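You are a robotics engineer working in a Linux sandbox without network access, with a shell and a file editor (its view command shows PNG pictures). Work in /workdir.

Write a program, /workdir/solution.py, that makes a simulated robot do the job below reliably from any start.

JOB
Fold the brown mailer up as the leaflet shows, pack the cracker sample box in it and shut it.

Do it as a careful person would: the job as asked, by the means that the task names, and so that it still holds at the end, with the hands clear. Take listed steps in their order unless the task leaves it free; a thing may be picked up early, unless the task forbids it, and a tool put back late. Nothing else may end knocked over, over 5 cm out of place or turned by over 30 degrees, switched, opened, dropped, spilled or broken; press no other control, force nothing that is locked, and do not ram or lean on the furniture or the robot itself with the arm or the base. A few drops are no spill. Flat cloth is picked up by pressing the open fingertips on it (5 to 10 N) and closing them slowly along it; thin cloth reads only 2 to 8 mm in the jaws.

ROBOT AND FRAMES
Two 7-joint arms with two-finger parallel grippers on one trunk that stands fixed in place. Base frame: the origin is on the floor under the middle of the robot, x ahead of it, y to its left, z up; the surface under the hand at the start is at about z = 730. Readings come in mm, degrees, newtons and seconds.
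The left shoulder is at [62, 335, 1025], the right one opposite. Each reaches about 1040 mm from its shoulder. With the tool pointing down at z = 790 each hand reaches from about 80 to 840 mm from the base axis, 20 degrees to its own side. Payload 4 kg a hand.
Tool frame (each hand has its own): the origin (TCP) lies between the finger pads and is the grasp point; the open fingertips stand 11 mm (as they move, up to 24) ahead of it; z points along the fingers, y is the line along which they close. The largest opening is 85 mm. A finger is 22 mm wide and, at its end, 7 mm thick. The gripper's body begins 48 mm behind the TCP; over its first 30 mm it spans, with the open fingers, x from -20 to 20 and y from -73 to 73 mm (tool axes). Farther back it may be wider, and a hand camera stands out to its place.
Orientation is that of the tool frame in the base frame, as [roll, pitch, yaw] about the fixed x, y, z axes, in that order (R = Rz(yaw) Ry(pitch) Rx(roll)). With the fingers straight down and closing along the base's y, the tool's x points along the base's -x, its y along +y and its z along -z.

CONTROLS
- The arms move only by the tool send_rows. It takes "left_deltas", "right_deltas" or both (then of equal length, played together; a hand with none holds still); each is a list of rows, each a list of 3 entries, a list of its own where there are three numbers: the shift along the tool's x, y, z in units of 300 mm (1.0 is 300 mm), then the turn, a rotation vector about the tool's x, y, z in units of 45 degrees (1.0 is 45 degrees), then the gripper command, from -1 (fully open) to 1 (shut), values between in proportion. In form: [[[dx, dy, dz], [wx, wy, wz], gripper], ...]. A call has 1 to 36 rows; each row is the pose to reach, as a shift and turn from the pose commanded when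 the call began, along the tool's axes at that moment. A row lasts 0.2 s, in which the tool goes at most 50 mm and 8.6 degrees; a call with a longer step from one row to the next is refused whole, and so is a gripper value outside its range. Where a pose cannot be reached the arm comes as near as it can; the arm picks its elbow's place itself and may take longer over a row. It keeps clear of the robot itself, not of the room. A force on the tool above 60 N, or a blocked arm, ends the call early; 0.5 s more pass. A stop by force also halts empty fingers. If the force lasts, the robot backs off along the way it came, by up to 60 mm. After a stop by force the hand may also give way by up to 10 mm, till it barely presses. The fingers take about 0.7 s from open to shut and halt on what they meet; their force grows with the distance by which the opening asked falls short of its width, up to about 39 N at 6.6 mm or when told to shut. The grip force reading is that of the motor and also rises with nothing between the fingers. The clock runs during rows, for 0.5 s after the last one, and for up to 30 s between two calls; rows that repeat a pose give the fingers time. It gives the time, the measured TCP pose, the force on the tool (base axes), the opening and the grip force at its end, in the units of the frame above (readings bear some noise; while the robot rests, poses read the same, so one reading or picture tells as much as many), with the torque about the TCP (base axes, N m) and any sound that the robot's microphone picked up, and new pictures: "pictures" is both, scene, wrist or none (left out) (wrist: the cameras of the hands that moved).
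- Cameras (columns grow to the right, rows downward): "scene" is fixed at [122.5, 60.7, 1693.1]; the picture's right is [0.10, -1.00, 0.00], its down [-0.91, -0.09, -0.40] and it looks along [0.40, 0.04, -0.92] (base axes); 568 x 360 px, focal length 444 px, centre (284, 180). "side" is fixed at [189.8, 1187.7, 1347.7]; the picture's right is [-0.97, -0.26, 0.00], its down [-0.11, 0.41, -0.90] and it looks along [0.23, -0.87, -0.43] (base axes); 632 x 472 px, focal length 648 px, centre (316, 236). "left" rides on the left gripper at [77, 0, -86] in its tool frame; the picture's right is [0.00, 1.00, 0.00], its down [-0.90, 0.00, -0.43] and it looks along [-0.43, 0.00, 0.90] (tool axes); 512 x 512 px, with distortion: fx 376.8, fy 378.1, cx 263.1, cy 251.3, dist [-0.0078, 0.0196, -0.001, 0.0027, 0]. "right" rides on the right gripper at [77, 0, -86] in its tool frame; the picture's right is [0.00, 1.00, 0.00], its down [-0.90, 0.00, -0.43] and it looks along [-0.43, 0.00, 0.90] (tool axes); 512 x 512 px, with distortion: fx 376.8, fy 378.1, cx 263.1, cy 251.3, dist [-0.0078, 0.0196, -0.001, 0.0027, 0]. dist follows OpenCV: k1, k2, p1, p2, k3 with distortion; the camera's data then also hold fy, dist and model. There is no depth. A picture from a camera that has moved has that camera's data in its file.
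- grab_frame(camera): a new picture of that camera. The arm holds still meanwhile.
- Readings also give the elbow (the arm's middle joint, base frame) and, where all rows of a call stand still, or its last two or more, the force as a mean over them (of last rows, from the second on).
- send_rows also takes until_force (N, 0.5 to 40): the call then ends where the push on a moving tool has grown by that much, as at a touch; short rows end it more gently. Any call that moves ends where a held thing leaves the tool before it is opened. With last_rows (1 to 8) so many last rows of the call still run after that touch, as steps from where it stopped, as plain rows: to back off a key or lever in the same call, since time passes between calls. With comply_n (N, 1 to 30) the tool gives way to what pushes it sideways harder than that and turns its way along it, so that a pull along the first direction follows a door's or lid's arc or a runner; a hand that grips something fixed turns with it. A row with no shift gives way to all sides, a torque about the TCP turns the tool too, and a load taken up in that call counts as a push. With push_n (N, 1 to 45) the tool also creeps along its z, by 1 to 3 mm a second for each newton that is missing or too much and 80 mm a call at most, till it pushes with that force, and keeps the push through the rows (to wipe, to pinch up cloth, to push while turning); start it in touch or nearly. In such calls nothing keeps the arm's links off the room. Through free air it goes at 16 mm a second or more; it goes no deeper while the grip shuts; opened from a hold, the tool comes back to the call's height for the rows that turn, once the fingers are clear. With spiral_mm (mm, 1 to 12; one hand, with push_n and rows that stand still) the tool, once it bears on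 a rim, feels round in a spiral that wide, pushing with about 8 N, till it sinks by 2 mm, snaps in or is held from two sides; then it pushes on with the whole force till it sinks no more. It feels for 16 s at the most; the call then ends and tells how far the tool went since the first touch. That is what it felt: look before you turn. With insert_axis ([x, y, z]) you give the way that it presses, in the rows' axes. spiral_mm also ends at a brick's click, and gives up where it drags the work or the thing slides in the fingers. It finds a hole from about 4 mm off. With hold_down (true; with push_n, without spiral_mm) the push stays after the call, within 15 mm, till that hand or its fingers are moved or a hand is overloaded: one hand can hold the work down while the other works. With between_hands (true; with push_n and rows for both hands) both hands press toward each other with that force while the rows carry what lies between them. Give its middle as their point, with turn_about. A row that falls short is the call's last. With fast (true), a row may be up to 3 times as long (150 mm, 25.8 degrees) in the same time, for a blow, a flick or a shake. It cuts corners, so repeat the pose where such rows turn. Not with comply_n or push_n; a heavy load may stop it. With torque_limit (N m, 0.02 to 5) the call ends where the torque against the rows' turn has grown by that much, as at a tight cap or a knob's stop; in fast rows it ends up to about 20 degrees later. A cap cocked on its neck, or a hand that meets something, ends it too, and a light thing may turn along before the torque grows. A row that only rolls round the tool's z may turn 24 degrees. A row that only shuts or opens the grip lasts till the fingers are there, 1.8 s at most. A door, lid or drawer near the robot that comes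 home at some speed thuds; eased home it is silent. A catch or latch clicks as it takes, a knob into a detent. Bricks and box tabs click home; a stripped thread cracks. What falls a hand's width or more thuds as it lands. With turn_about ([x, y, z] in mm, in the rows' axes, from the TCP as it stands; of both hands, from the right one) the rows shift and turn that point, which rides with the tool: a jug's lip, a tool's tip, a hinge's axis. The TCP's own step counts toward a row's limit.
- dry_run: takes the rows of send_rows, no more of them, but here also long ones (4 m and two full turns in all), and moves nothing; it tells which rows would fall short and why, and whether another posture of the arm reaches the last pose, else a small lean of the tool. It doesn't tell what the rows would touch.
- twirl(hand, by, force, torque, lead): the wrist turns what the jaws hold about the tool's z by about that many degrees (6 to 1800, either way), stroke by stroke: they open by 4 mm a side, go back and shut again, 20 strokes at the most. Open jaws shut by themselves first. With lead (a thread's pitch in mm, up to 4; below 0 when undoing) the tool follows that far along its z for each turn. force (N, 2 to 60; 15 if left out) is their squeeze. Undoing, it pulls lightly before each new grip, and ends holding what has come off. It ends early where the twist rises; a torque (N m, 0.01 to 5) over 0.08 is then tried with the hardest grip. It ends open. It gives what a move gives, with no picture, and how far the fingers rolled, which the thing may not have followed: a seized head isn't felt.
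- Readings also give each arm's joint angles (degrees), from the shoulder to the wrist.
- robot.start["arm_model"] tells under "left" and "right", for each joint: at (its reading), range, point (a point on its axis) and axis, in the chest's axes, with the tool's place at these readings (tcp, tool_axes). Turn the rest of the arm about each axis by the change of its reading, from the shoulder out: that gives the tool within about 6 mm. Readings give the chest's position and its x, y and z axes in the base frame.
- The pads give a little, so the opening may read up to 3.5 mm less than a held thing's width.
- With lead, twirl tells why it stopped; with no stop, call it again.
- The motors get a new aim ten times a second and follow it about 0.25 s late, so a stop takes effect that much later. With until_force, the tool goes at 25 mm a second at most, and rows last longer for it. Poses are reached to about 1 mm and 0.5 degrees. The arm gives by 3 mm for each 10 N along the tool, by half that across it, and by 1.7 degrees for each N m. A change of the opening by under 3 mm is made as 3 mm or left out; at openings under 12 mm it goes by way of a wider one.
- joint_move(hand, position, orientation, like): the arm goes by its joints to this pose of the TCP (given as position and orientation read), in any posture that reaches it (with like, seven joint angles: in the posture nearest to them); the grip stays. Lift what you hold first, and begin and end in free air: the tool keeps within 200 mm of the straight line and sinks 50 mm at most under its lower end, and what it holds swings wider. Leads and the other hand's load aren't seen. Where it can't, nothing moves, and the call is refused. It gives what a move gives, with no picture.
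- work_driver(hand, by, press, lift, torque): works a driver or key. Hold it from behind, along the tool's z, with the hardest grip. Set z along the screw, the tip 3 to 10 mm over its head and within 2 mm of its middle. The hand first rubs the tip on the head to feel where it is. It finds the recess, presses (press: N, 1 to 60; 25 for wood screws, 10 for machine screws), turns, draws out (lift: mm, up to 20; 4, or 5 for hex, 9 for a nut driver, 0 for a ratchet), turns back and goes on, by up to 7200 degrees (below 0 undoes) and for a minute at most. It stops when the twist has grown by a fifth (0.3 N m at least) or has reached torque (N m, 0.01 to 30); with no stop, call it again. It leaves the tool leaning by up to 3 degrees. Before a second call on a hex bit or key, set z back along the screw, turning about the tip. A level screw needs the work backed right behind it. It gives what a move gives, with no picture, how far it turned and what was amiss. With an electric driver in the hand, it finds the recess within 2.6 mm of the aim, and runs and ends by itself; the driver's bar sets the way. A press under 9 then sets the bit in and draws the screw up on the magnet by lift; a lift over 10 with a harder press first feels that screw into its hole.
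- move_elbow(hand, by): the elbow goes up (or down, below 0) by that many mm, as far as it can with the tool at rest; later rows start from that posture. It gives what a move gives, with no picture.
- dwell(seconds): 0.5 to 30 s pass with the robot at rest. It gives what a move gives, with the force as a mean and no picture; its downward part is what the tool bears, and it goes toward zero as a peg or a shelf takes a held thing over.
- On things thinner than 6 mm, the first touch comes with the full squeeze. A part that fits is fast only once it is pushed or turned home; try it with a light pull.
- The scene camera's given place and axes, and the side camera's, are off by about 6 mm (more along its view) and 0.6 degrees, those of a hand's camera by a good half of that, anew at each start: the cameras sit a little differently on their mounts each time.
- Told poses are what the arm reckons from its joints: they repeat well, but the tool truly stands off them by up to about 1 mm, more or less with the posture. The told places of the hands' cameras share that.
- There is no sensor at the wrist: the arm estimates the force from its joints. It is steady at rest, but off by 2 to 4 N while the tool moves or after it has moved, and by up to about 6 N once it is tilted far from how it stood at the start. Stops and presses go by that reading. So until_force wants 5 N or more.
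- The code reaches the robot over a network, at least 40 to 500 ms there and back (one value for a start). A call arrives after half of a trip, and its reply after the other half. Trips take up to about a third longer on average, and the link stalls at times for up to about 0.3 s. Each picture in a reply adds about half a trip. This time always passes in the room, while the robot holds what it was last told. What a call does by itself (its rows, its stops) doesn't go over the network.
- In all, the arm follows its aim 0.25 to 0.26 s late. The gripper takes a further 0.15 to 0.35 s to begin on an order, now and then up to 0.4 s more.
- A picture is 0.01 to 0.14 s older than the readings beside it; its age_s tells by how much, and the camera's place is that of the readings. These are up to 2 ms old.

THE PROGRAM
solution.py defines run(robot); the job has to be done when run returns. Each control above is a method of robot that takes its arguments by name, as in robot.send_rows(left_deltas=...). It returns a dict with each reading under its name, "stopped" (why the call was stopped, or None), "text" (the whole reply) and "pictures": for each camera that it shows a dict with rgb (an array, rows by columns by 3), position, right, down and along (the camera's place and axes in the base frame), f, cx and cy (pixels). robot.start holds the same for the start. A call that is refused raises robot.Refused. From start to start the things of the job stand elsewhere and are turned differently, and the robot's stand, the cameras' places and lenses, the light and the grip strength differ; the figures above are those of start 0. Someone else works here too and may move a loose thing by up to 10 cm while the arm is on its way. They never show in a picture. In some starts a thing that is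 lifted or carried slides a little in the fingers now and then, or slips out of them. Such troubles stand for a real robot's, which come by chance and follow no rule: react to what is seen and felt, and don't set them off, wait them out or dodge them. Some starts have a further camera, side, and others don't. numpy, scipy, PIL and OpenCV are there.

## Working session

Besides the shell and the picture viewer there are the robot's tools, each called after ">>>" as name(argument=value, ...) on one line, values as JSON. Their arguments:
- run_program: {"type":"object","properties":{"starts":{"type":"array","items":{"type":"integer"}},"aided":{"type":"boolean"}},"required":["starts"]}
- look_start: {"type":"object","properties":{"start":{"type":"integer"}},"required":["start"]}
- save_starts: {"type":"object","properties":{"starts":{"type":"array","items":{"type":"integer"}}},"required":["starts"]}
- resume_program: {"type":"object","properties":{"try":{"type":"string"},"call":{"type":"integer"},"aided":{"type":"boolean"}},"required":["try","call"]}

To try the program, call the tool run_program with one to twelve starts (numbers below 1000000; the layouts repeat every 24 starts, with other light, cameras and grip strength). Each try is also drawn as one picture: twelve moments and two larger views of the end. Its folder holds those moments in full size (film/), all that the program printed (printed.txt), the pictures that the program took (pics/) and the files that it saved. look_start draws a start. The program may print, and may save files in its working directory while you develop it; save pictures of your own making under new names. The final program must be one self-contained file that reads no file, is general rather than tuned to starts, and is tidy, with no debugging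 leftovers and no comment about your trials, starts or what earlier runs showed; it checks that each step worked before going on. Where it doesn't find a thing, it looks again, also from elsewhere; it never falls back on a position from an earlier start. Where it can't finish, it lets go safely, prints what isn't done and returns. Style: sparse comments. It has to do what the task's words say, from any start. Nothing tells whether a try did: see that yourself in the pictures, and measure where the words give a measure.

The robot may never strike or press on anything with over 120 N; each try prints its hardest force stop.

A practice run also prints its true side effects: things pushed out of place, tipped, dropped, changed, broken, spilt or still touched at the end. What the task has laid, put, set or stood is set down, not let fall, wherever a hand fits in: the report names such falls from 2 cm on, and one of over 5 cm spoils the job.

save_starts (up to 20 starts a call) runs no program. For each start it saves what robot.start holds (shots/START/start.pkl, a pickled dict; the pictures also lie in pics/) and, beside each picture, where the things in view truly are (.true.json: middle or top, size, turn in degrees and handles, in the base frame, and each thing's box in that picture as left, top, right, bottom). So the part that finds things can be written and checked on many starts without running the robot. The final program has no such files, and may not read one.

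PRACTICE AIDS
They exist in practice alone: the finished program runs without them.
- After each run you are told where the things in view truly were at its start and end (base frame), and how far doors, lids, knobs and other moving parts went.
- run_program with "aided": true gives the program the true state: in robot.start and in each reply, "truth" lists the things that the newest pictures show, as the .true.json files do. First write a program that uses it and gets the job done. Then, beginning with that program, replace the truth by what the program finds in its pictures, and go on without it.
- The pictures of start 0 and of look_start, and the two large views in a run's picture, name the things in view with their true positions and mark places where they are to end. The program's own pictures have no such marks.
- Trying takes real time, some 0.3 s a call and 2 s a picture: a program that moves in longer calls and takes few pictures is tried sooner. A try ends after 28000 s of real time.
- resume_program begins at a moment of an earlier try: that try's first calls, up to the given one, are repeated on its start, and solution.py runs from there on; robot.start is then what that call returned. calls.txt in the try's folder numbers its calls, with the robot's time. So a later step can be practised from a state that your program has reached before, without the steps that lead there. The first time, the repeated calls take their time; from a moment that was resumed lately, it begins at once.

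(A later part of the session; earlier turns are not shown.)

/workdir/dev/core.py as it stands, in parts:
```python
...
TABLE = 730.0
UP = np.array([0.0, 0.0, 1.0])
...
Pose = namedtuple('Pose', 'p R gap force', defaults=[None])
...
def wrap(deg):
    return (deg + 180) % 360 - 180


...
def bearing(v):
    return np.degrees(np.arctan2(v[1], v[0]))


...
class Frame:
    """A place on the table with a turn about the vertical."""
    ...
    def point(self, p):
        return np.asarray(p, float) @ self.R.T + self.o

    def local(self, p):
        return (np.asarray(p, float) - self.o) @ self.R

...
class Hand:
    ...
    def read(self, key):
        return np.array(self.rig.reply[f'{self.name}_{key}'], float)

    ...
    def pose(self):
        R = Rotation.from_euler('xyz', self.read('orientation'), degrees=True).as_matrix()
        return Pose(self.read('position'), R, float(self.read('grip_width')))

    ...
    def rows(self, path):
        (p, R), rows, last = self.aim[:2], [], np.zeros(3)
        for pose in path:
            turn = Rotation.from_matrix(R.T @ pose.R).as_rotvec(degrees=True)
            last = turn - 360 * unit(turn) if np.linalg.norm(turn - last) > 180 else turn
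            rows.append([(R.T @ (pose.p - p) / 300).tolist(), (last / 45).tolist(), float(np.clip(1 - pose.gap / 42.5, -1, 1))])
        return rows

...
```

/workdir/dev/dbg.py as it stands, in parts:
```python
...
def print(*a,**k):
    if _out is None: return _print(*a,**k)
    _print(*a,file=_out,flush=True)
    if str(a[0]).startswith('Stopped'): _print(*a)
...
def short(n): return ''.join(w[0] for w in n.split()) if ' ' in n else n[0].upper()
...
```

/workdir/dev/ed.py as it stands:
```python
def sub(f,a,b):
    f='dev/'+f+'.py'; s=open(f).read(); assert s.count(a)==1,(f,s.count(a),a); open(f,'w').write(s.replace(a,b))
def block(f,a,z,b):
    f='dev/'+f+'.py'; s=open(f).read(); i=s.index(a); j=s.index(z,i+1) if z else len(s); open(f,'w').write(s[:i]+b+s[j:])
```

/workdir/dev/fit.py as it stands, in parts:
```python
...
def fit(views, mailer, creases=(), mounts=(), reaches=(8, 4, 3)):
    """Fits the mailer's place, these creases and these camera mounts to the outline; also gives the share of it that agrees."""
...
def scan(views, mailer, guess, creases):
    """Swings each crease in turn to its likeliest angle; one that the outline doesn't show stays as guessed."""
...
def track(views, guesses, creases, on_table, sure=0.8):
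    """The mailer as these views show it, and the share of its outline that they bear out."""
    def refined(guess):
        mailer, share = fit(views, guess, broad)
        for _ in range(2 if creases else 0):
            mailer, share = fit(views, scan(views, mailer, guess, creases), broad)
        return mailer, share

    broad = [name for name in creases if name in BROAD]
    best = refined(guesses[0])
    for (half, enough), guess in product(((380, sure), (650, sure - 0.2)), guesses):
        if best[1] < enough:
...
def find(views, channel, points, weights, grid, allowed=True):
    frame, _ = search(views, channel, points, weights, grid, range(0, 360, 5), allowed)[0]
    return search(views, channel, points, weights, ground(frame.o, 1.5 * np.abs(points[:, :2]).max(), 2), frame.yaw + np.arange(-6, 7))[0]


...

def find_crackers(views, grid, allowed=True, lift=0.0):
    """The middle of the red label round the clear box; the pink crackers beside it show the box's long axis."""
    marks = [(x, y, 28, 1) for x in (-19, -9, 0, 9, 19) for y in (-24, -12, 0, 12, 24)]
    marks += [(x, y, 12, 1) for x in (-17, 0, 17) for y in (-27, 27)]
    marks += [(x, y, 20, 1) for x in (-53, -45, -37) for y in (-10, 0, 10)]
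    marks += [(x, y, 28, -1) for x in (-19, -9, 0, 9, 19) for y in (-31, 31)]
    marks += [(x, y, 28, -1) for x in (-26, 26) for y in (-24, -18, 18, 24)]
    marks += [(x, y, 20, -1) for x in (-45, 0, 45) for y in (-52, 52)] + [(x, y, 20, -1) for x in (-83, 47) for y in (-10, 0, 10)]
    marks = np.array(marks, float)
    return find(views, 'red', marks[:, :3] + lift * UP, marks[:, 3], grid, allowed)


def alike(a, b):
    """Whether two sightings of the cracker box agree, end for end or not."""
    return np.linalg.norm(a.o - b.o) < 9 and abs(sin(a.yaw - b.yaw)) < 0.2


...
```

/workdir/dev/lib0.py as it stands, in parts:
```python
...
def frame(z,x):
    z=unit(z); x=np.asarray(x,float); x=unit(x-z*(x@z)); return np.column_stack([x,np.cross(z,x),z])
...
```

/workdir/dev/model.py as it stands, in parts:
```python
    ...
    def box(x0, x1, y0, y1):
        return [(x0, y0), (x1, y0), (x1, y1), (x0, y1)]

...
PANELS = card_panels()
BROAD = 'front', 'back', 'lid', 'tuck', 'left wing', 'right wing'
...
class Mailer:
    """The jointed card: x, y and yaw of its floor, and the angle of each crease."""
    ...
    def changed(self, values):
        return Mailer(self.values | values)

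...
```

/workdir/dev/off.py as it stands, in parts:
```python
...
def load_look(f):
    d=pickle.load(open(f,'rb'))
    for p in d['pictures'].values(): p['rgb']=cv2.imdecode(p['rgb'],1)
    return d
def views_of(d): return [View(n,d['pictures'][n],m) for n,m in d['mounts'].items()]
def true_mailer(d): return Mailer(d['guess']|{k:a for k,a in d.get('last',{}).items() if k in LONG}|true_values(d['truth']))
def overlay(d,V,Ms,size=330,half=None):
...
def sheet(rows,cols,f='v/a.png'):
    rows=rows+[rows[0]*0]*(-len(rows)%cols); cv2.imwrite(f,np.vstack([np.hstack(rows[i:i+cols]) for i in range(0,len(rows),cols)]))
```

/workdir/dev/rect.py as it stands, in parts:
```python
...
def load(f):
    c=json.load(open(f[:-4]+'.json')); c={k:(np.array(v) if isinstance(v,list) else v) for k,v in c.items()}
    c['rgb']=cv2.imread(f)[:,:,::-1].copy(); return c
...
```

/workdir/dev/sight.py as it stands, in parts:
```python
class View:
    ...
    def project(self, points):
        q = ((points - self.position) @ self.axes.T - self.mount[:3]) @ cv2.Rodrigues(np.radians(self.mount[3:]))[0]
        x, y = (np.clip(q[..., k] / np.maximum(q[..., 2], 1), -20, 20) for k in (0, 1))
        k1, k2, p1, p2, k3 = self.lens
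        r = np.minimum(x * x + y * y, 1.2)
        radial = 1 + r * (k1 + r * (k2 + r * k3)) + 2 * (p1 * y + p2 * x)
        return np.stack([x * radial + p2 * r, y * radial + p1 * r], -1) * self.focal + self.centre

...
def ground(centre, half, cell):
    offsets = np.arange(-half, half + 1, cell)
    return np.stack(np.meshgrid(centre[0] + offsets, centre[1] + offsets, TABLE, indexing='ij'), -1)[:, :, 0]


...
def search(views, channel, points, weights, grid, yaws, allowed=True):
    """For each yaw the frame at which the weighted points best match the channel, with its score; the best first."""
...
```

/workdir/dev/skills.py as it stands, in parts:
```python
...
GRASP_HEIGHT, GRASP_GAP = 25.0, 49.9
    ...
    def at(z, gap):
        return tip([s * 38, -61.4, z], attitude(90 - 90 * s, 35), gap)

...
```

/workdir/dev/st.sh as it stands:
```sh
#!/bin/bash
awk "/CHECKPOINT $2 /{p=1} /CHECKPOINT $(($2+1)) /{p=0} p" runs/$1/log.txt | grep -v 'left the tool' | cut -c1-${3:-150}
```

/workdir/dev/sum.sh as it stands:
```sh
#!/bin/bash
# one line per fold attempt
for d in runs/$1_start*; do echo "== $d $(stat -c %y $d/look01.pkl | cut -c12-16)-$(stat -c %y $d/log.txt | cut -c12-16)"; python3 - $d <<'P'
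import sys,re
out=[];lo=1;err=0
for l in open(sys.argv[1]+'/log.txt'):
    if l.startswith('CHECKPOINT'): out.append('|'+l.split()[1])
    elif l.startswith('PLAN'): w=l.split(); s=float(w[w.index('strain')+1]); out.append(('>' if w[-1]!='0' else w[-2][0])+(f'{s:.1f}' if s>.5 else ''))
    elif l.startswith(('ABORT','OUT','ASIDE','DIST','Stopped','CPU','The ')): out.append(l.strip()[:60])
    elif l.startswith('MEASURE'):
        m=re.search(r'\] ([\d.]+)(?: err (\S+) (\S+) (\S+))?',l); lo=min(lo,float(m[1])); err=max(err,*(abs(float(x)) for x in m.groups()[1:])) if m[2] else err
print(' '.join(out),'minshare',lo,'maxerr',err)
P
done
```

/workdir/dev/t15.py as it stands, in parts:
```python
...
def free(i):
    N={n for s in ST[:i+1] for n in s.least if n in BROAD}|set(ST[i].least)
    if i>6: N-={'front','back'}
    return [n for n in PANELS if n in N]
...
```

```bash
cd /workdir && dev/st.sh 055_start260 3 170; dev/st.sh 055_start310 3 170 | tail -22; dev/st.sh 055_start310 4 170
```

```text
CHECKPOINT 3 273.6 [array([ 37,  17,  25,  88, -18,  61, -95]), array([ 15,  14,  17,  91, -18,  62, -80])]
PLAN turn the right ears in try 0 strain 0.21 [670. -30. -90.] right 1
CHECK 282s [609.  -28.5 170.2] 0.66 err -0.5 0.4 -0.1 
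  283s l 1 -61 78 d1 g31.8/0 F 1 -1 -2 |  | 0 0 -0 
  286s l 1 -62 21 d1 g31.8/0 F 1 0 -2 |  | 0 0 -0 
  287s l 1 -62 16 d1 g3.0/25 F 1 0 -2 | F=90 | 0 0 0 
CHECK 288s [609.3 -29.6 170.9] 0.70 err -0.6 -0.7 -0.2 
  296s l 2 1 16 d1 g3.0/25 F 2 1 -2 | B=78 | -58 -11 100 
  298s l 2 1 17 d1 g31.8/0 F 2 0 -2 | F=87 | -58 -12 100 
  299s l 2 0 78 d1 g31.8/0 F 2 1 -4 |  | -58 -12 100 
MEASURE 304s [669.2 -27.7 -89.1] 0.87 err -0.7 -0.2 -0.9 rfe=-28(-24) rbe=-24
  crackers [ 375.  -291.2 -163. ] 0.23 err [-2.   1.7  1. ] 0
PLAN turn the right ears in try 0 strain 0.03 [669.2 -27.7 -89.1] right 0
CHECK 309s [668.6 -28.  -89.1] 0.76 err -1.0 0.9 -0.8 
  310s l -10 -1 79 d1 g30.0/0 F 0 -3 -1 |  | -1 0 -1 
  313s l -10 -1 15 d1 g30.0/0 F 0 -3 0 |  | -1 0 -1 
  315s l -10 0 8 d21 g30.7/2 F 0 -2 21 |  | -1 0 -1 
CHECK 316s [668.4 -28.4 -88.9] 0.74 err -1.4 1.0 -0.9 
  320s r 127 -112 18 d2 g0.0/21 F 1 1 1 |  | -1 0 -1 
  326s r 71 -35 20 d1 g0.0/22 F 3 2 4 | F=79 rfe=148 | -1 0 -1 
  327s r 184 -20 18 d2 g0.0/22 F -2 1 1 | rfe=84 | -1 0 -1 
  329s r 127 112 19 d2 g0.0/22 F -1 1 0 |  | -1 0 -1 
  336s r 70 35 19 d2 g0.0/22 F 2 0 1 | rbe=145 | -1 0 -1 
  337s r 185 20 19 d1 g0.0/21 F 1 0 0 | rbe=82 | -1 0 -1 
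  338s r 185 20 74 d1 g0.0/21 F -1 0 -1 |  | -1 0 -1 
  340s l -11 -1 79 d1 g30.0/0 F 0 -3 -1 |  | -1 -1 -1 
MEASURE 345s [662.9 -27.1 -89.1] 0.72 err -1.0 6.1 -0.9 L=-30(-20) rfe=84 rbe=82
  crackers [ 376.5 -291.7 -163. ] 0.23 err [-3.3  2.6  1. ] 0
CHECK 257s [580.2  -3.6  -8.9] 0.69 err -0.1 -0.4 -0.4 
  266s l -27 152 18 d2 g2.9/30 F 0 -1 5 | B=75 lbe=-20 rbe=-19 | 33 165 -80 
  268s l -27 152 17 d1 g32.0/0 F 0 0 0 | F=87 | 34 165 -80 
  270s l -28 151 79 d1 g32.0/0 F 0 0 2 |  | 34 165 -80 
MEASURE 279s [641.5 152.6 -89.5] 0.93 err -0.4 0.5 -0.5 rfe=-26 rbe=-19
  crackers [ 502.9 -204.8 -122. ] 0.21 err [-5.1 -0.8  1. ] 0
PLAN turn the right ears in try 0 strain 0.09 [641.5 152.6 -89.5] right 0
CHECK 284s [641.4 152.6 -89.5] 0.79 err -0.4 0.2 -0.4 
  286s l -11 0 80 d1 g30.4/0 F 0 -1 1 |  | 0 0 -0 
  290s l -10 0 17 d1 g30.4/0 F 1 -1 1 |  | 0 0 -0 
  293s l -10 0 7 d16 g32.0/7 F 0 -1 23 |  | 0 0 -0 
CHECK 294s [641.5 152.5 -89.4] 0.77 err -0.5 0.1 -0.4 
  299s r 128 -112 19 d1 g0.0/28 F 2 1 -1 |  | 0 0 -0 
  305s r 71 -35 21 d2 g0.0/28 F 5 2 2 | F=79 rfe=150 | -1 0 -0 
  307s r 184 -20 19 d1 g0.0/28 F 1 1 -2 | rfe=85 | -1 0 -0 
  309s r 127 112 19 d2 g0.0/28 F 0 2 -2 |  | -1 0 -0 
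  316s r 70 36 18 d2 g0.0/29 F 2 1 -2 | B=80 rbe=145 | -1 0 -0 
  318s r 184 20 19 d1 g0.0/28 F -1 0 -2 | rbe=83 | -1 0 -0 
  320s r 185 20 73 d2 g0.0/28 F 0 2 -2 |  | -1 0 -0 
  321s l -10 0 80 d1 g29.2/0 F 1 -1 1 |  | -1 -1 -0 
MEASURE 327s [632.5 153.4 -89.5] 0.73 err -0.5 7.5 -0.5 rfe=85 rbe=83
  crackers [ 502.4 -205.3 -122. ] 0.21 err [-4.5 -1.   1. ] 0
CHECKPOINT 4 326.6 [array([ 14,  19,  36,  89, -31,  64, -58]), array([  17,   25,  -15,   77,    6,   56, -121])]
PLAN turn the left ears in try 0 strain 0.09 [632.5 153.4 -89.5] left 0
CHECK 334s [632.1 153.6 -89.6] 0.66 err 0.1 8.3 -0.1 
  336s r 9 1 78 d2 g29.5/0 F 1 1 -2 |  | 0 8 -0 
  339s r 9 0 14 d2 g29.5/0 F 1 1 -1 |  | 0 8 -0 
  341s r 9 1 7 d22 g30.4/2 F 1 2 21 |  | 0 8 -0 
CHECK 342s [632.2 153.7 -89.7] 0.62 err 0.1 8.4 0.0 
  347s l -127 -113 20 d1 g0.0/28 F 0 -2 2 |  | 0 8 -0 
  354s l -71 -36 21 d1 g0.0/28 F 0 -1 2 | F=74 lfe=161 | 0 8 -0 
  356s l -185 -20 21 d1 g0.0/28 F 1 -2 1 | lfe=91 | 0 8 -0 
  358s l -129 112 20 d1 g0.0/27 F 0 -1 2 |  | 0 8 -0 
  365s l -72 36 20 d1 g0.0/28 F 0 0 3 | B=81 lbe=137 | 0 8 -0 
  367s l -185 20 20 d0 g0.0/28 F 0 -2 2 | lbe=79 | 0 8 -0 
  368s l -186 19 75 d1 g0.0/28 F -1 -1 1 |  | 0 8 -0 
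  370s r 9 0 77 d2 g29.5/0 F 1 1 -2 |  | 0 7 -0 
MEASURE 376s [639.9 153.  -89.5] 0.92 err 0.0 0.1 -0.5 lfe=91(26) lbe=79(58)
  crackers [ 501.9 -205.8 -122. ] 0.19 err [-3.8 -1.1  1. ] 0
PLAN turn the left ears in try 1 strain 0.13 [639.9 153.  -89.5] left 0
CHECK 384s [639.8 153.6 -89.6] 0.75 err 0.4 -0.2 -0.2 
  386s r 9 1 77 d2 g30.1/0 F 1 1 -1 |  | 0 0 -0 
  389s r 9 1 15 d2 g30.1/0 F 0 2 -1 |  | 0 0 -0 
  391s r 9 0 7 d22 g30.8/3 F 1 2 22 |  | 0 0 -0 
CHECK 392s [639.8 153.5 -89.6] 0.75 err 0.1 -0.2 -0.1 
  397s l -126 -112 20 d2 g0.0/28 F 0 -1 2 |  | 0 0 -0 
  403s l -71 -36 21 d1 g0.0/28 F 0 0 2 | lfe=147 | 0 0 -0 
  405s l -185 -21 19 d1 g0.0/28 F -1 0 2 | lfe=91 | 0 0 -0 
  407s l -165 60 20 d1 g0.0/28 F -1 -1 2 |  | 0 0 -0 
  412s l -71 36 21 d1 g0.0/28 F -1 -2 2 | B=76 lbe=144 | 0 0 -0 
  414s l -185 19 21 d1 g0.0/29 F 0 -1 1 | lbe=84 | 0 0 -0 
  416s l -185 19 75 d1 g0.0/28 F 0 -1 1 |  | 0 0 -0 
  418s r 9 0 78 d2 g30.1/0 F 1 2 -1 |  | 0 -1 -0 
MEASURE 423s [639.6 152.8 -89.6] 0.95 err -0.2 -0.6 -0.4 lfe=91(83) lbe=84
  crackers [ 498.4 -196.3   99. ] 0.19 err [  -9.8   -9.2 -138. ] 0
```

```bash
cd /workdir && cat dev/t16.py dev/t17.py dev/t20.py dev/t21.py; for r in 053 054; do dev/sum.sh $r | grep -o 'start[0-9]*\|minshare.*' | paste - -; done; nproc; free -g; df -h . | tail -1
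```

```text
exec(open('dev/t15.py').read().split('for f in')[0]); rs=np.random.RandomState(1); mode=sys.argv[3]; S=[];t0=time.time()
for f in sorted(glob.glob(sys.argv[1]+'/look*.pkl')):
    d=load_look(f)
    if d['tag']!=sys.argv[2]: continue
    d.setdefault('before',d['guess']); V=views_of(d); T=true_mailer(d); i=d['step']; G=[Mailer(d['guess'])]+[Mailer(d['before'])]*(d['before']!=d['guess'])
    if 'f' in mode:
        if any(d['guess'][k]!=d['before'][k] for k in LONG) or i==7: i+=1
        if i in(7,12): continue
        G=[T.changed(ST[i].rest),T]
    if 'm' in mode:
        dx=rs.uniform(-1,1,3)*[80,80,25]; G=[g.changed(dict(zip(('x','y','yaw'),g.frame.spot+dx))) for g in G]
    C=free(i)*(d['tag']=='measure'); t=time.time(); M,a=track(V,G,C,lambda g:True); t=time.time()-t; e=np.r_[T.frame.local(M.frame.o)[:2],wrap(M['yaw']-T['yaw'])]; S.append(a)
    bad=' '.join(f'{short(k)}{T[k]:.0f}{M[k]-T[k]:+.0f}' for k in C if abs(M[k]-T[k])>(12 if k.split()[-1] in('ear','top','inner') else 3.5))
    if bad or np.abs(e*[1,1,2]).max()>2: print(f[5:-4],i,f'{a:.2f} {t:.1f}s',e,bad)
print(mode,len(S),'share',np.percentile(S,[0,10,50,100])*100,(time.time()-t0)/len(S))
exec(open('dev/t15.py').read().split('for f in')[0]); rows=[]
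for f in sys.argv[1:]:
    d=load_look(f'runs/{f}.pkl'); V=views_of(d); T=true_mailer(d) if d['truth'] else Mailer(d.get('found',d['guess'])); M,a=fit(V,T,[n for n in free(d['step']) if ' ' not in n or 'wing' in n]*(d['tag']=='measure')); print(f,a)
    rows.append(overlay(d,V,[T],300))
    for v in V:
        im=np.uint8(np.repeat(v.card[...,None],3,2)*70+90); (r,_,_,fo),n=edge_marks(v,M,3); print(v.name,len(r),n,np.percentile(v.warmth[M.silhouette(v)>0],[5,50,95])*100 if M.silhouette(v).any() else 0)
        for p in np.int32(fo+.5): cv2.circle(im,p,1,(255,0,0),-1)
        d['pictures'][v.name]['rgb']=im
    rows.append(overlay(d,V,[T,M],300))
sheet(rows,2)
exec(open('dev/t15.py').read().split('for f in')[0])
for f in sorted(sum((glob.glob(f'runs/{r}_start*/look*.pkl') for r in sys.argv[1:]),[])):
    d=pickle.load(open(f,'rb'))
    if d['tag']!='measure' or d['step']!=11 or d['guess']['lid']<80: continue
    d=load_look(f); V=views_of(d); T=true_mailer(d); G=Mailer(d['guess']); C=free(11); B=[c for c in C if c in BROAD]
    fmt=lambda M,a:f"{a:.2f}["+' '.join(f'{M[k]:.0f}' for k in('front','back','lid','tuck'))+']'
    G=G.changed({'front':89,'back':91})
    R,a=fit(V,G); o=[fmt(T,0),'rigid',f'{a:.2f}','free',fmt(*fit(V,G,B)),'free2',fmt(*fit(V,R,B)),'lid',fmt(*fit(V,R,['lid'])),'track',fmt(*track(V,[G,Mailer(d['before'])],C,lambda g:True))]
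    print(f[5:-4],*o,'| rigid at lid 84/80/70:',*(f"{fit(V,G.changed({'lid':l}))[1]:.2f}" for l in(84,80,70)))
exec(open('dev/off.py').read()); rows=[]
for r,tag,k in (('054_start135','check',-1),('054_start135','measure',-1),('054_start210','check',-1),('054_start83','check',0),('054_start210','measure',-1),('053_start23','measure',0)):
    L=[f for f in sorted(glob.glob(f'runs/{r}/look*.pkl')) if (d:=pickle.load(open(f,'rb')))['step']==7 and d['tag']==tag]; d=load_look(L[k]); V=views_of(d); c=d['truth']['cracker sample box']; F=Frame(*c['centre'][:2],c['yaw']); out=[]
    for v in V:
        im=np.ascontiguousarray(d['pictures'][v.name]['rgb'][...,::-1]); o=v.project(F.point([0,0,14])); h=85*v.focal[0]/np.linalg.norm(v.position-F.o); k=110/h
        out.append(np.uint8(255*(cv2.warpAffine(im,np.array([[k,0,110-k*o[0]],[0,k,110-k*o[1]]]),(220,220),flags=cv2.INTER_CUBIC)/255)**.75))
    rows.append(np.hstack(out))
sheet(rows,2); print(c)
start0	minshare 0.76 maxerr 0.7
start1	minshare 0.82 maxerr 2.2
start10	minshare 0.85 maxerr 1.6
start12	minshare 0.96 maxerr 0.4
start14	minshare 0.87 maxerr 3.4
start23	minshare 0.86 maxerr 3.2
start4	minshare 0.81 maxerr 2.0
start5	minshare 0.8 maxerr 2.6
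start109	minshare 0.75 maxerr 2.2
start135	minshare 0.86 maxerr 2.5
start160	minshare 0.71 maxerr 1.6
start185	minshare 0.83 maxerr 0.8
start210	minshare 0.82 maxerr 2.8
start26	minshare 0.76 maxerr 1.9
start36	minshare 0.85 maxerr 1.9
start56	minshare 0.8 maxerr 1.5
start83	minshare 0.75 maxerr 1.5
2
               total        used        free      shared  buff/cache   available
Mem:               3           0           3           0           0           3
Swap:              0           0           0
/dev/vda        252G  5.4G   76G   7% /
```

```bash
cd /workdir && export OMP_NUM_THREADS=1 OPENBLAS_NUM_THREADS=1; cat dev/t15.py | head -8; cat > dev/t22.py <<'E'
exec(open('dev/t15.py').read().split('for f in')[0]); rows=[]
for r in ('055_start310','055_start260'):
    L=[f for f in sorted(glob.glob(f'runs/{r}/look*.pkl')) if (d:=pickle.load(open(f,'rb')))['step']==3 and d['tag']=='measure']; f=L[-1]
    d=load_look(f); V=views_of(d); T=true_mailer(d); G=Mailer(d['guess']); C=free(3); B=[c for c in C if c in BROAD]
    fmt=lambda M,a:f"{a:.2f}{np.r_[T.frame.local(M.frame.o)[:2],wrap(M['yaw']-T['yaw'])]}["+' '.join(f'{M[k]:.0f}' for k in C)+']'
    print(f,C); print('true',fmt(T,0),'guess',fmt(G,0)); M,a=fit(V,G,B); print('fit',fmt(M,a))
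    for _ in range(2):
        S=scan(V,M,G,C); print('scan',fmt(S,0)); M,a=fit(V,S,B); print('fit',fmt(M,a))
    print('track',fmt(*track(V,[G,Mailer(d['before'])],C,lambda g:True)),'fromtrue',fmt(*fit(V,T,B)),'found',fmt(Mailer(d['found']),0))
    rows.append(overlay(d,V,[T,T,Mailer(d['found'])],420))
sheet(rows,1)
E
python3 dev/t22.py
```

```text
exec(open('dev/off.py').read()); ST=all_steps()
def free(i):
    N={n for s in ST[:i+1] for n in s.least if n in BROAD}|set(ST[i].least)
    if i>6: N-={'front','back'}
    return [n for n in PANELS if n in N]
for f in sorted(glob.glob(sys.argv[1]+'/look*.pkl')):
    d=load_look(f)
    if d['tag']!=sys.argv[2]: continue
runs/055_start310/look19.pkl ['front', 'back', 'lid', 'right front ear', 'right back ear']
true 0.00[0. 0. 0.][79 80 -30 85 83] guess 0.00[1.4 1.5 0.5][87 76 -31 83 83]
fit 0.72[ 0.6 -7.5  0.4][88 67 -17 83 83]
scan 0.00[ 0.6 -7.5  0.4][88 67 -17 83 83]
fit 0.73[ 0.6 -7.5  0.4][88 67 -17 83 83]
scan 0.00[ 0.6 -7.5  0.4][88 67 -17 83 83]
fit 0.73[ 0.6 -7.5  0.5][88 67 -17 83 83]
track 0.73[ 0.6 -7.5  0.5][88 67 -17 83 83] fromtrue 0.94[0.6 0.8 0.5][79 79 -31 85 83] found 0.00[ 0.6 -7.5  0.5][88 67 -17 83 83]
runs/055_start260/look29.pkl ['front', 'back', 'lid', 'right front ear', 'right back ear']
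true 0.00[0. 0. 0.][79 78 -30 84 82] guess 0.00[1.7 0.2 0.9][85 78 -30 83 83]
fit 0.72[ 1.  -6.1  0.9][86 70 -20 83 83]
scan 0.00[ 1.  -6.1  0.9][86 70 -20 83 83]
fit 0.71[ 1.  -6.1  0.9][86 70 -20 83 83]
scan 0.00[ 1.  -6.1  0.9][86 70 -20 83 83]
fit 0.72[ 1.1 -6.1  0.9][86 70 -20 83 83]
track 0.72[ 1.1 -6.1  0.9][86 70 -20 83 83] fromtrue 0.89[0.9 0.2 0.8][79 79 -31 84 82] found 0.00[ 1.1 -6.1  0.9][86 70 -20 83 83]
```

```bash
cd /workdir && export OMP_NUM_THREADS=1 OPENBLAS_NUM_THREADS=1; cp -r dev /tmp/dev055; cat > dev/t23.py <<'E'
# all measure looks of some runs: summary of errors
exec(open('dev/t15.py').read().split('for f in')[0]); S=[];E=[];t0=time.time(); mode=sys.argv[1]; rs=np.random.RandomState(1)
for f in sorted(sum((glob.glob(f'runs/{r}*/look*.pkl') for r in sys.argv[2:]),[])):
    d=pickle.load(open(f,'rb'))
    if d['tag']!='measure' or not d['truth']: continue
    d=load_look(f); V=views_of(d); T=true_mailer(d); i=d['step']; G=[Mailer(d['guess'])]+[Mailer(d['before'])]*(d['before']!=d['guess'])
    if i==11 and T['lid']>80: continue
    if 'm' in mode:
        dx=rs.uniform(-1,1,3)*[80,80,25]; G=[g.changed(dict(zip(('x','y','yaw'),g.frame.spot+dx))) for g in G]
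    C=[n for n in PANELS if n in ST[i].least or n in BROAD and G[-1][n]]; M,a=track(V,G,C,lambda g:True); e=np.r_[T.frame.local(M.frame.o)[:2],wrap(M['yaw']-T['yaw'])]; S.append(a); E.append(np.abs(e))
    bad=' '.join(f'{short(k)}{T[k]:.0f}{M[k]-T[k]:+.0f}' for k in C if abs(M[k]-T[k])>(20 if k.split()[-1] in('ear','top','inner') else 7))
    if bad or np.abs(e*[1,1,2]).max()>3: print(f[5:-4],i,f'{a:.2f}',e,bad,flush=True)
print(len(S),'share',np.percentile(S,[0,10,50,100])*100,'err',np.percentile(E,[50,95,100],axis=0).T.round(1).tolist(),(time.time()-t0)/len(S))
E
(python3 dev/t23.py n 055 > /tmp/a0.txt 2>&1 &) ; sleep 3; python3 - <<'E'
exec(open('dev/ed.py').read())
sub('fit','''    def refined(guess):
        mailer, share = fit(views, guess, broad)
        for _ in range(2 if creases else 0):
            mailer, share = fit(views, scan(views, mailer, guess, creases), broad)
        return mailer, share
''','''    def refined(guess):
        def settled(mailer):
            for _ in range(2):
                mailer, share = fit(views, scan(views, mailer, guess, creases), broad)
            return mailer, share

        first = fit(views, guess, broad)
        return max(settled(first[0]), settled(guess), key=lambda option: option[1]) if creases else first
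''')
E
timeout 560 python3 dev/t23.py n 055 > /tmp/a1.txt 2>&1; cat /tmp/a0.txt; echo; cat /tmp/a1.txt
```

```text
055_start135/look59 11 0.94 [1.  1.6 0.6] lw93+27
055_start235/look67 11 0.94 [0.9 0.8 0. ] rw94-9
055_start260/look29 3 0.72 [ 1.1 -6.1  0.9] B78-8 L-30+9
055_start310/look19 3 0.73 [ 0.6 -7.5  0.5] F79+9 B80-13 L-30+13
055_start310/look22 4 0.92 [-0.  -0.1  0.5] lfe91-65 lbe79-21
055_start310/look38 7 0.89 [-0.4 -1.2  0.2] F90+8
055_start310/look41 8 0.88 [-0.4 -0.2  0.4] F90+10
055_start339/look50 9 0.86 [-0.4 -1.5  0. ] rw95-20
055_start339/look53 9 0.86 [-0.2 -1.5 -0. ] rw95-20
055_start339/look56 10 0.90 [-0.4 -1.3 -0.2] rw95-20
164 share [71.7 83.2 90.1 98.3] err [[0.6, 1.7, 2.3], [0.8, 1.8, 7.5], [0.3, 0.9, 1.1]] 0.4822020385323501

055_start109/look66 11 0.93 [-0.3  1.7  0.1] lw90+21
055_start135/look59 11 0.94 [1.  1.6 0.6] lw93+27
055_start235/look67 11 0.94 [0.9 0.8 0. ] rw94-9
055_start310/look38 7 0.89 [-0.4 -1.2  0.2] F90+8
055_start310/look41 8 0.89 [-0.4 -0.2  0.4] F90+11
055_start339/look50 9 0.86 [-0.3 -1.5  0. ] rw95-20
055_start339/look53 9 0.86 [-0.2 -1.5 -0. ] rw95-20
055_start339/look56 10 0.90 [-0.4 -1.3 -0.2] rw95-20
164 share [76.1 83.7 90.2 98.3] err [[0.6, 1.7, 2.3], [0.8, 1.7, 2.4], [0.3, 0.9, 1.1]] 0.7548825115692325
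```

```bash
cd /workdir && dev/st.sh 055_start83 0 150 | tail -42; dev/st.sh 055_start310 7 170 | head -12;  dev/st.sh 055_start235 7 170
```

```text
MEASURE 68s [ 582.8  256.8 -132.7] 0.96 err -0.1 0.2 -0.2 F=0
  crackers [419.3  50.7 156. ] 0.38 err [-2.  -0.6 -1. ] 0
PLAN fold the front wall up try 0 strain 0.29 [ 582.8  256.8 -132.7] left 0
CHECK 75s [ 583.3  256.9 -132.7] 0.88 err 0.2 -0.1 -0.2 
  77s r -8 40 83 d0 g29.4/0 F -2 -1 -1 |  | 0 0 -0 
  80s r -8 40 19 d1 g29.4/0 F -1 -2 0 |  | 0 0 -0 
  83s r -8 40 10 d33 g30.7/3 F 2 -1 28 |  | 0 0 -0 
CHECK 84s [ 582.8  256.6 -132.7] 0.84 err -0.3 0.0 -0.2 
  91s l 0 -135 13 d0 g40.3/0 F -1 -1 0 |  | 0 0 -0 
  92s l 0 -131 0 d2 g40.3/0 F -1 -2 2 |  | 0 0 -0 
  94s l 0 -125 0 d7 g40.3/1 F -1 -11 7 |  | 0 0 -0 
  95s r -8 40 10 d33 g31.6/5 F 1 7 26 |  | 0 0 -0 
  97s l -1 -125 0 d12 g40.3/0 F 0 -19 8 |  | 0 0 -0 
  98s l -1 -125 0 d13 g40.3/1 F 0 -20 9 |  | 0 0 -0 
  101s l 1 -87 44 d1 g40.3/0 F -1 0 1 | F=8 | -1 5 -0 
  102s r -8 40 10 d33 g30.7/3 F 2 0 29 |  | -1 5 -0 
  105s l 0 -130 7 d1 g40.3/0 F 0 1 0 |  | -1 5 -0 
  112s l -16 -32 8 d1 g40.3/0 F 1 1 2 |  | -1 5 -0 
  115s l -1 -114 71 d1 g40.3/0 F 2 1 -1 |  | -1 5 -0 
  118s r -8 40 82 d0 g29.4/0 F 0 -1 0 |  | 1 5 -0 
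MEASURE 125s [ 585.9  253.5 -132.8] 0.89 err 0.4 0.4 -0.2 F=8 lfe=0(-20) rfe=0(-20)
  crackers [418.8  52.2 155. ] 0.40 err [-1.  -1.8 -2. ] 0
PLAN fold the front wall up try 1 strain 0.29 [ 585.9  253.5 -132.8] left 0
CHECK 132s [ 586.2  253.4 -132.8] 0.82 err 0.4 0.1 -0.1 
  134s r -8 40 83 d1 g29.4/0 F 1 0 0 |  | 0 0 -0 
  138s r -8 40 20 d0 g29.4/0 F 0 1 1 |  | 0 0 -0 
  140s r -8 40 10 d33 g30.4/2 F 2 0 30 |  | 0 1 -0 
CHECK 142s [ 585.9  253.5 -132.8] 0.78 err -0.1 0.8 -0.4 
  148s l 1 -136 13 d1 g40.0/0 F 0 -1 0 |  | 0 1 -0 
  150s l 0 -132 0 d2 g40.3/0 F 0 0 4 |  | 0 1 -0 
  151s l 1 -125 1 d7 g40.3/1 F -1 -10 6 |  | 0 1 -0 
  153s r -8 39 10 d33 g31.3/5 F 2 8 27 |  | 0 1 -0 
  154s l 1 -125 1 d15 g40.3/1 F 0 -22 8 |  | 0 1 -0 
  155s l 1 -124 1 d16 g40.3/1 F -1 -24 8 |  | 0 1 -0 
  158s l 3 -91 44 d3 g40.0/0 F -1 -4 0 | F=64 | 0 7 -0 
  160s r -8 40 10 d33 g30.7/4 F 4 0 30 |  | 0 7 -0 
  162s l 2 -130 6 d1 g40.0/0 F 1 0 0 | F=32 | 0 7 -0 
  170s l -15 -32 15 d8 g41.2/3 F 2 -4 14 | F=151 lfe=-46 rfe=-46 | 0 7 -0 
  172s l 2 -114 71 d1 g40.0/0 F 0 0 0 | F=86 lfe=-21 rfe=-21 | 0 7 -0 
  176s r -8 40 82 d1 g29.4/0 F 2 -2 -1 |  | 1 6 -0 
MEASURE 182s [ 589.2  249.1 -132.7] 0.96 err -0.5 0.7 -0.3 F=86
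  crackers [418.3  51.7 158. ] 0.38 err [-0.7 -1.2  1. ] 0
CHECKPOINT 7 605.7 [array([ 19,  20,  44,  88, -35,  67, -55]), array([ 65,  34,  66,  79, -43,  67, -86])]
PLAN pack the cracker box try 0 strain 0.00 [638.2 155.  -89.3] left 0
   dry left hand would fall short: row 17 (row 17: joint 4 at its end ..; short by 8.0 mm and 2.0 degrees; another posture of the arm reaches the last pose)
   dry left hand would fall short: row 11..36 (row 11: joint 6, 7 at its end ..; short by 24.0 mm and 8.0 degrees; another posture of the arm reaches the las
   dry left hand would fall short: row 16..18 (row 16: joint 4 at its end ..; short by 18.0 mm and 6.0 degrees; another posture of the arm reaches the last p
   dry left hand would fall short: row 11..36 (row 11: joint 6, 7 at its end ..; short by 30.0 mm and 11.0 degrees; another posture of the arm reaches the la
UNWIND left [ 19  20  44  88 -35  67 -55]
    to [ 18  20  44  88 -35  67 -55]
   dry left hand would fall short: row 17 (row 17: joint 4 at its end ..; short by 8.0 mm and 2.0 degrees; another posture of the arm reaches the last pose)
   dry left hand would fall short: row 11..36 (row 11: joint 7 at its end ..; short by 26.0 mm and 10.0 degrees; another posture of the arm reaches the last 
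   dry left hand would fall short: row 16..18 (row 16: joint 4 at its end ..; short by 19.0 mm and 6.0 degrees; another posture of the arm reaches the last p
   dry left hand would fall short: row 11..36 (row 11: joint 6, 7 at its end ..; short by 30.0 mm and 11.0 degrees; another posture of the arm reaches the la
CHECKPOINT 7 711.1 [array([ 32,  18,  47,  91, -31,  65, -65]), array([ 50,  22,  43,  85, -27,  61, -89])]
PLAN pack the cracker box try 0 strain 0.00 [611.   87.  -90.2] left 0
  crackers [434.5 -63.5 -47. ] 0.49 err [-0.9  1.7  2. ] 0
DISTURBED
PLAN pack the cracker box try 0 strain 0.00 [611.   87.  -90.2] left 0
  crackers [432. -66. -50.] 0.48 err [-0.7 -1.8 -1. ] 0
CHECK 726s [612.1  86.8 -90. ] 0.79 err -0.2 0.1 0.0 
  728s l 151 -176 84 d0 g85.2/0 F -1 1 -1 |  | 0 1 0  cr 424 -54 744 -49 0
  732s l 151 -176 14 d1 g85.2/0 F 1 1 -1 |  | 0 1 0 
  734s l 151 -177 4 d1 g54.4/19 F 1 0 -1 |  | 0 1 0 
CHECK 735s [611.8  87.1 -90.2] 0.76 err 0.1 0.4 0.2 
  736s l 151 -177 73 d1 g54.4/19 F -1 1 0 |  | 0 1 0  cr 425 -53 813 -48 0
  739s l 1 -1 72 d2 g54.4/19 F 1 0 -1 |  | 0 1 0  cr 611 101 812 -92 0
HELD 740s [611.   87.  -90.2] 0.39 err 0.0 1.2 0.2 
  crackers [609.9  84.1 -88. ] 0.39 err [ 1.9 -0.8  3. ] 0
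  in hand [ 2.7  0.3 92.9]
  745s l -2 0 7 d0 g54.4/19 F 0 2 0 |  | 0 1 0  cr 612 104 747 -91 0
  746s l -2 0 10 d0 g64.4/0 F 0 1 0 |  | 0 1 0 
  748s l -2 0 80 d0 g64.4/0 F 0 3 -2 |  | 0 1 0 
MEASURE 756s [610.9  87.2 -90.3] 0.90 err 0.2 1.1 0.3 
  crackers [610.5  88.5 -93. ] 0.42 err [ 0.5 -1.2 -2. ] 0
  crackers [610.5  88.5 -93. ] 0.42 err [ 0.5 -1.2 -2. ] 0
```

```bash
cd /workdir && export OMP_NUM_THREADS=1 OPENBLAS_NUM_THREADS=1; python3 - <<'E'
exec(open('dev/ed.py').read())
block('fit','def find_crackers(','def alike(','''def cracker_marks():
    """Points on the red label round the clear box and on the pink crackers beside it (weight 1), and points around them (-1)."""
    marks = [(x, y, 28, 1) for x in (-19, -9, 0, 9, 19) for y in (-24, -12, 0, 12, 24)]
    marks += [(x, y, 12, 1) for x in (-17, 0, 17) for y in (-27, 27)]
    marks += [(x, y, 20, 1) for x in (-53, -45, -37) for y in (-10, 0, 10)]
    marks += [(x, y, 28, -1) for x in (-19, -9, 0, 9, 19) for y in (-31, 31)]
    marks += [(x, y, 28, -1) for x in (-26, 26) for y in (-24, -18, 18, 24)]
    marks += [(x, y, 20, -1) for x in (-45, 0, 45) for y in (-52, 52)] + [(x, y, 20, -1) for x in (-83, 47) for y in (-10, 0, 10)]
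    marks = np.array(marks, float)
    return marks[:, :3], marks[:, 3]


def find_crackers(views, grid, allowed):
    """The middle of the cracker box's label, with x along the box."""
    return find(views, 'red', *cracker_marks(), grid, allowed)


''')
E
cat > dev/t24.py <<'E'
exec(open('dev/off.py').read()); rows=[]
for f in sorted(glob.glob('runs/05[45]*/look*.pkl')):
    d=pickle.load(open(f,'rb'))
    if d['tag']!='held': continue
    d=load_look(f); r=d['reply']; h=min(('left','right'),key=lambda h:r[h+'_position'][2]); V=[v for v in views_of(d) if v.name==h]
    p=np.array(r[h+'_position']); R=Rotation.from_euler('xyz',r[h+'_orientation'],degrees=True).as_matrix(); c=d['truth']['cracker sample box']; T=Frame(*c['centre'][:2],c['yaw'])
    P,W=cracker_marks(); grid=ground(p,150,2); o=(grid-p)@R
    found=search(V,'red',P+(p[2]-TABLE-GRASP_HEIGHT)*UP,W,grid,bearing(R[:,0])+np.array([0,180]),(np.abs(o[...,1])<3)&(np.abs(o[...,0])<55))
    print(f[5:-4],'true',((T.point([15,0,0])-p)@R)[:2],round(wrap(c['yaw']-bearing(R[:,0]))),round(c['centre'][2]-14-(p[2]-GRASP_HEIGHT)),*[(((F.o-p)@R)[:2],round(wrap(F.yaw-bearing(R[:,0]))),round(float(s),2)) for F,s in found])
    im=np.ascontiguousarray(d['pictures'][h]['rgb'][...,::-1]); rows.append(cv2.resize(im,(300,300)))
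sheet(rows,5)
E
python3 dev/t24.py
```

```text
055_start109/look47 true [-1.5 -0.6] 3 0 (array([0. , 1.8]), 0, 0.38) (array([0. , 1.8]), -180, 0.3)
055_start135/look43 true [-3.6  0.9] -177 0 (array([-2.4, -0.8]), 180, 0.4) (array([-3.4, -2.5]), 0, 0.33)
055_start235/look11 true [ 0.4 -0.2] 1 0 (array([-2.6,  2.9]), 0, 0.39) (array([0.3, 2.7]), -180, 0.37)
055_start235/look48 true [ 0.8 -0.5] -1 1 (array([20.2, -0.2]), 0, 0.37) (array([ 4.2, -0.2]), -180, 0.33)
055_start260/look52 true [-3.2  0.4] -180 0 (array([ 2.2, -2. ]), -180, 0.45) (array([ 2.2, -2. ]), 0, 0.35)
055_start285/look37 true [-2.2  0.5] 0 0 (array([1.2, 2.6]), 0, 0.4) (array([1.2, 2.6]), 180, 0.35)
055_start310/look37 true [-2.4 -0.9] 179 0 (array([ 1.4, -1.2]), 180, 0.42) (array([ 1.4, -1.2]), 0, 0.34)
055_start339/look40 true [-1.8  0.3] 0 0 (array([1.5, 0.5]), 0, 0.4) (array([1.5, 0.5]), -180, 0.37)
055_start83/look47 true [-0.6  0.2] 179 0 (array([-0.3, -1.5]), -180, 0.43) (array([-0.3, -1.5]), 0, 0.34)
```

View /workdir/v/a.png

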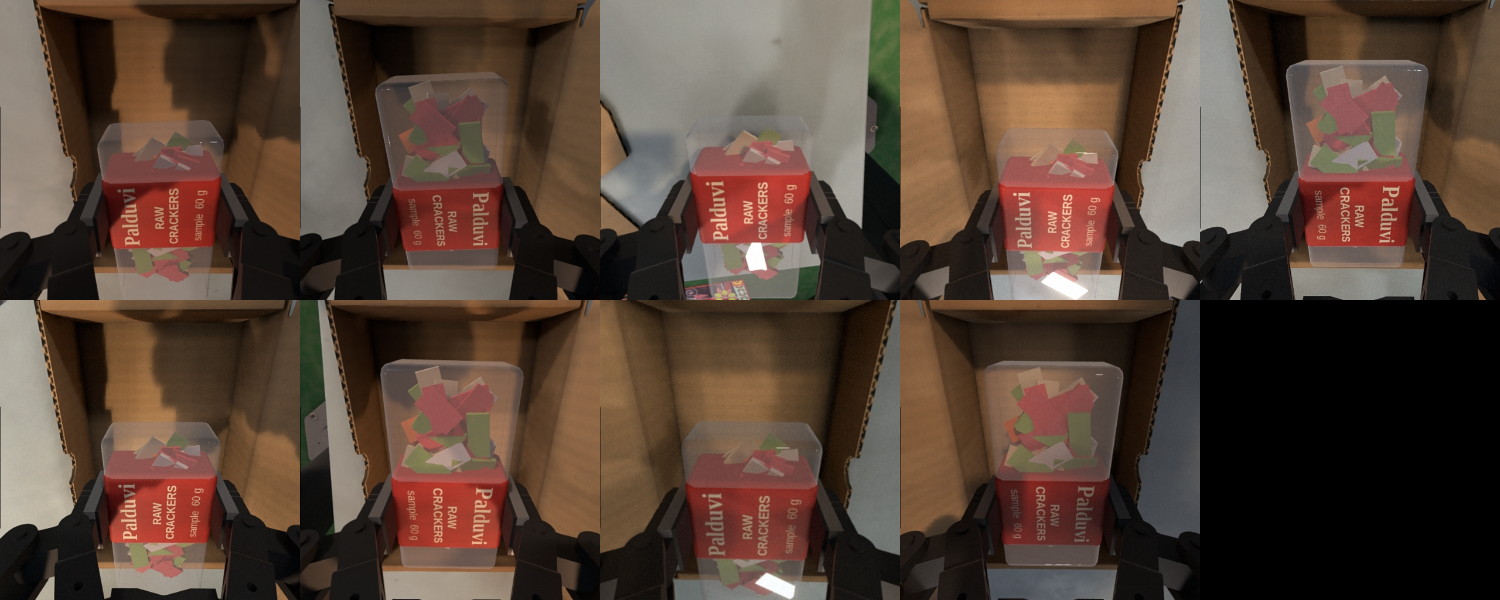

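```bash
cd /workdir && export OMP_NUM_THREADS=1 OPENBLAS_NUM_THREADS=1; cp /tmp/dev055/fit.py /tmp/fit_old.py; python3 - <<'E'
exec(open('dev/ed.py').read())
old=open('/tmp/fit_old.py').read(); old=old[old.index('def find_crackers('):old.index('def alike(')]
old=old.replace("allowed=True, lift=0.0","allowed").replace("marks[:, :3] + lift * UP","marks[:, :3]")
block('fit','def cracker_marks(','def alike(',old+'''def label_offset(view, pose):
    """How far along the fingers' width the label of the carried box is from their middle."""
    along, across = np.arange(-70, 71), np.arange(-22, 23, 2)
    top = pose.p + (28 - GRASP_HEIGHT) * UP + along[:, None, None] * pose.R[:, 0] + across[:, None] * pose.R[:, 1]
    redness = np.percentile(np.nan_to_num(view.at('warmth', view.project(top))), 75, axis=1)
    label = along[redness > max(0.75 * redness.max(), 1.5)]
    return pose.R[:, 0] * (label.mean() if 25 < len(label) < 55 else 0)


''')
E
cat > dev/t24.py <<'E'
exec(open('dev/off.py').read()); rows=[]
for f in sorted(glob.glob('runs/05[3-9]*/look*.pkl')+glob.glob('runs/06*/look*.pkl')):
    d=pickle.load(open(f,'rb')); r=d['reply']; h=min(('left','right'),key=lambda h:r[h+'_position'][2])
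    if not (53<r[h+'_grip_width']<56): continue
    d=load_look(f);  V=[v for v in views_of(d) if v.name==h]; view=V[0]
    p=np.array(r[h+'_position']); R=Rotation.from_euler('xyz',r[h+'_orientation'],degrees=True).as_matrix(); c=d['truth'].get('cracker sample box'); pose=Pose(p,R,0)
    along, across = np.arange(-70, 71,5), np.arange(-22, 23, 2)
    top = pose.p + (28 - GRASP_HEIGHT) * UP + along[:, None, None] * pose.R[:, 0] + across[:, None] * pose.R[:, 1]
    redness = np.percentile(np.nan_to_num(view.at('warmth', view.project(top))), 75, axis=1)
    print(f[5:-4],'true',c and ((Frame(*c['centre'][:2],c['yaw']).point([15,0,0])-p)@R)[:1],(label_offset(view,pose)@R)[:1],*np.int32(redness*10))
E
python3 dev/t24.py
```

```text
055_start109/look46 true [-2.2] [-2.] 0 3 3 3 3 11 11 8 6 5 24 23 22 21 21 23 25 25 12 10 9 5 0 0 0 0 0 0 0
055_start109/look47 true [-1.5] [-2.] 0 2 2 2 3 10 10 9 6 5 24 24 23 22 24 24 25 25 12 10 10 8 7 7 12 12 12 12 12
055_start135/look42 true [-4.1] [-3.] 0 6 1 1 1 1 1 1 1 2 22 21 21 20 21 21 21 23 7 5 2 3 5 7 8 9 5 0 0
055_start135/look43 true [-3.6] [-3.] 0 1 1 1 1 1 2 4 4 4 21 20 20 19 19 20 21 22 10 7 3 6 9 8 8 7 6 5 9
055_start235/look10 true [0.6] [1.3] 0 0 0 0 0 3 10 9 8 4 8 19 19 18 18 17 22 24 24 8 7 6 3 0 1 1 1 1 1
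055_start235/look11 true [0.4] [6.] 0 3 2 3 1 5 4 2 2 2 12 17 17 18 20 20 22 22 23 10 10 6 4 0 1 1 1 1 1
055_start235/look47 true [1.1] [1.] 0 0 1 1 1 4 7 3 5 2 17 20 19 19 19 20 21 23 23 5 5 4 2 4 3 0 0 0 1
055_start235/look48 true [0.8] [0.] 0 0 1 0 0 1 4 5 5 5 11 15 15 15 15 16 18 19 21 12 11 11 7 7 9 10 10 10 8
055_start260/look51 true [-3.] [0.5] 0 7 7 7 5 -1 -2 1 1 1 13 21 21 19 20 20 20 22 21 7 2 2 4 5 6 8 9 1 0
055_start260/look52 true [-3.2] [0.5] 0 0 0 0 0 0 1 5 3 3 11 23 22 21 21 21 23 23 23 10 3 4 6 8 8 9 9 4 3
055_start285/look36 true [-2.4] [-1.5] 2 2 2 2 2 10 10 8 5 5 23 22 22 21 21 22 25 25 11 9 8 5 0 0 0 0 0 0 0
055_start285/look37 true [-2.2] [-1.] 1 1 2 2 2 9 9 8 4 5 23 21 21 20 21 21 23 23 12 10 9 7 6 6 10 11 11 11 11
055_start310/look36 true [-1.7] [0.] 0 8 8 9 9 8 -1 3 3 3 22 22 22 22 21 22 24 25 22 9 4 4 6 7 7 8 7 4 1
055_start310/look37 true [-2.4] [0.] 0 2 2 2 2 2 9 5 6 6 21 21 21 21 21 21 22 23 23 12 5 6 8 10 11 11 10 7 4
055_start339/look39 true [-1.1] [0.] 0 0 0 0 1 0 0 2 3 3 5 15 14 14 15 16 17 20 22 9 7 6 3 0 0 0 0 0 0
055_start339/look40 true [-1.8] [0.] 0 0 0 0 0 0 4 3 4 3 7 15 15 14 15 15 18 19 22 10 10 10 6 5 9 9 9 8 8
055_start83/look46 true [0.] [0.] 1 1 1 1 1 1 1 1 1 1 17 17 17 17 16 17 24 25 17 10 5 5 8 12 11 12 12 3 1
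055_start83/look47 true [-0.6] [0.] 0 -1 -1 -1 -1 -1 6 3 3 3 16 15 14 14 15 16 18 19 12 7 4 5 9 10 11 12 11 7 2
```

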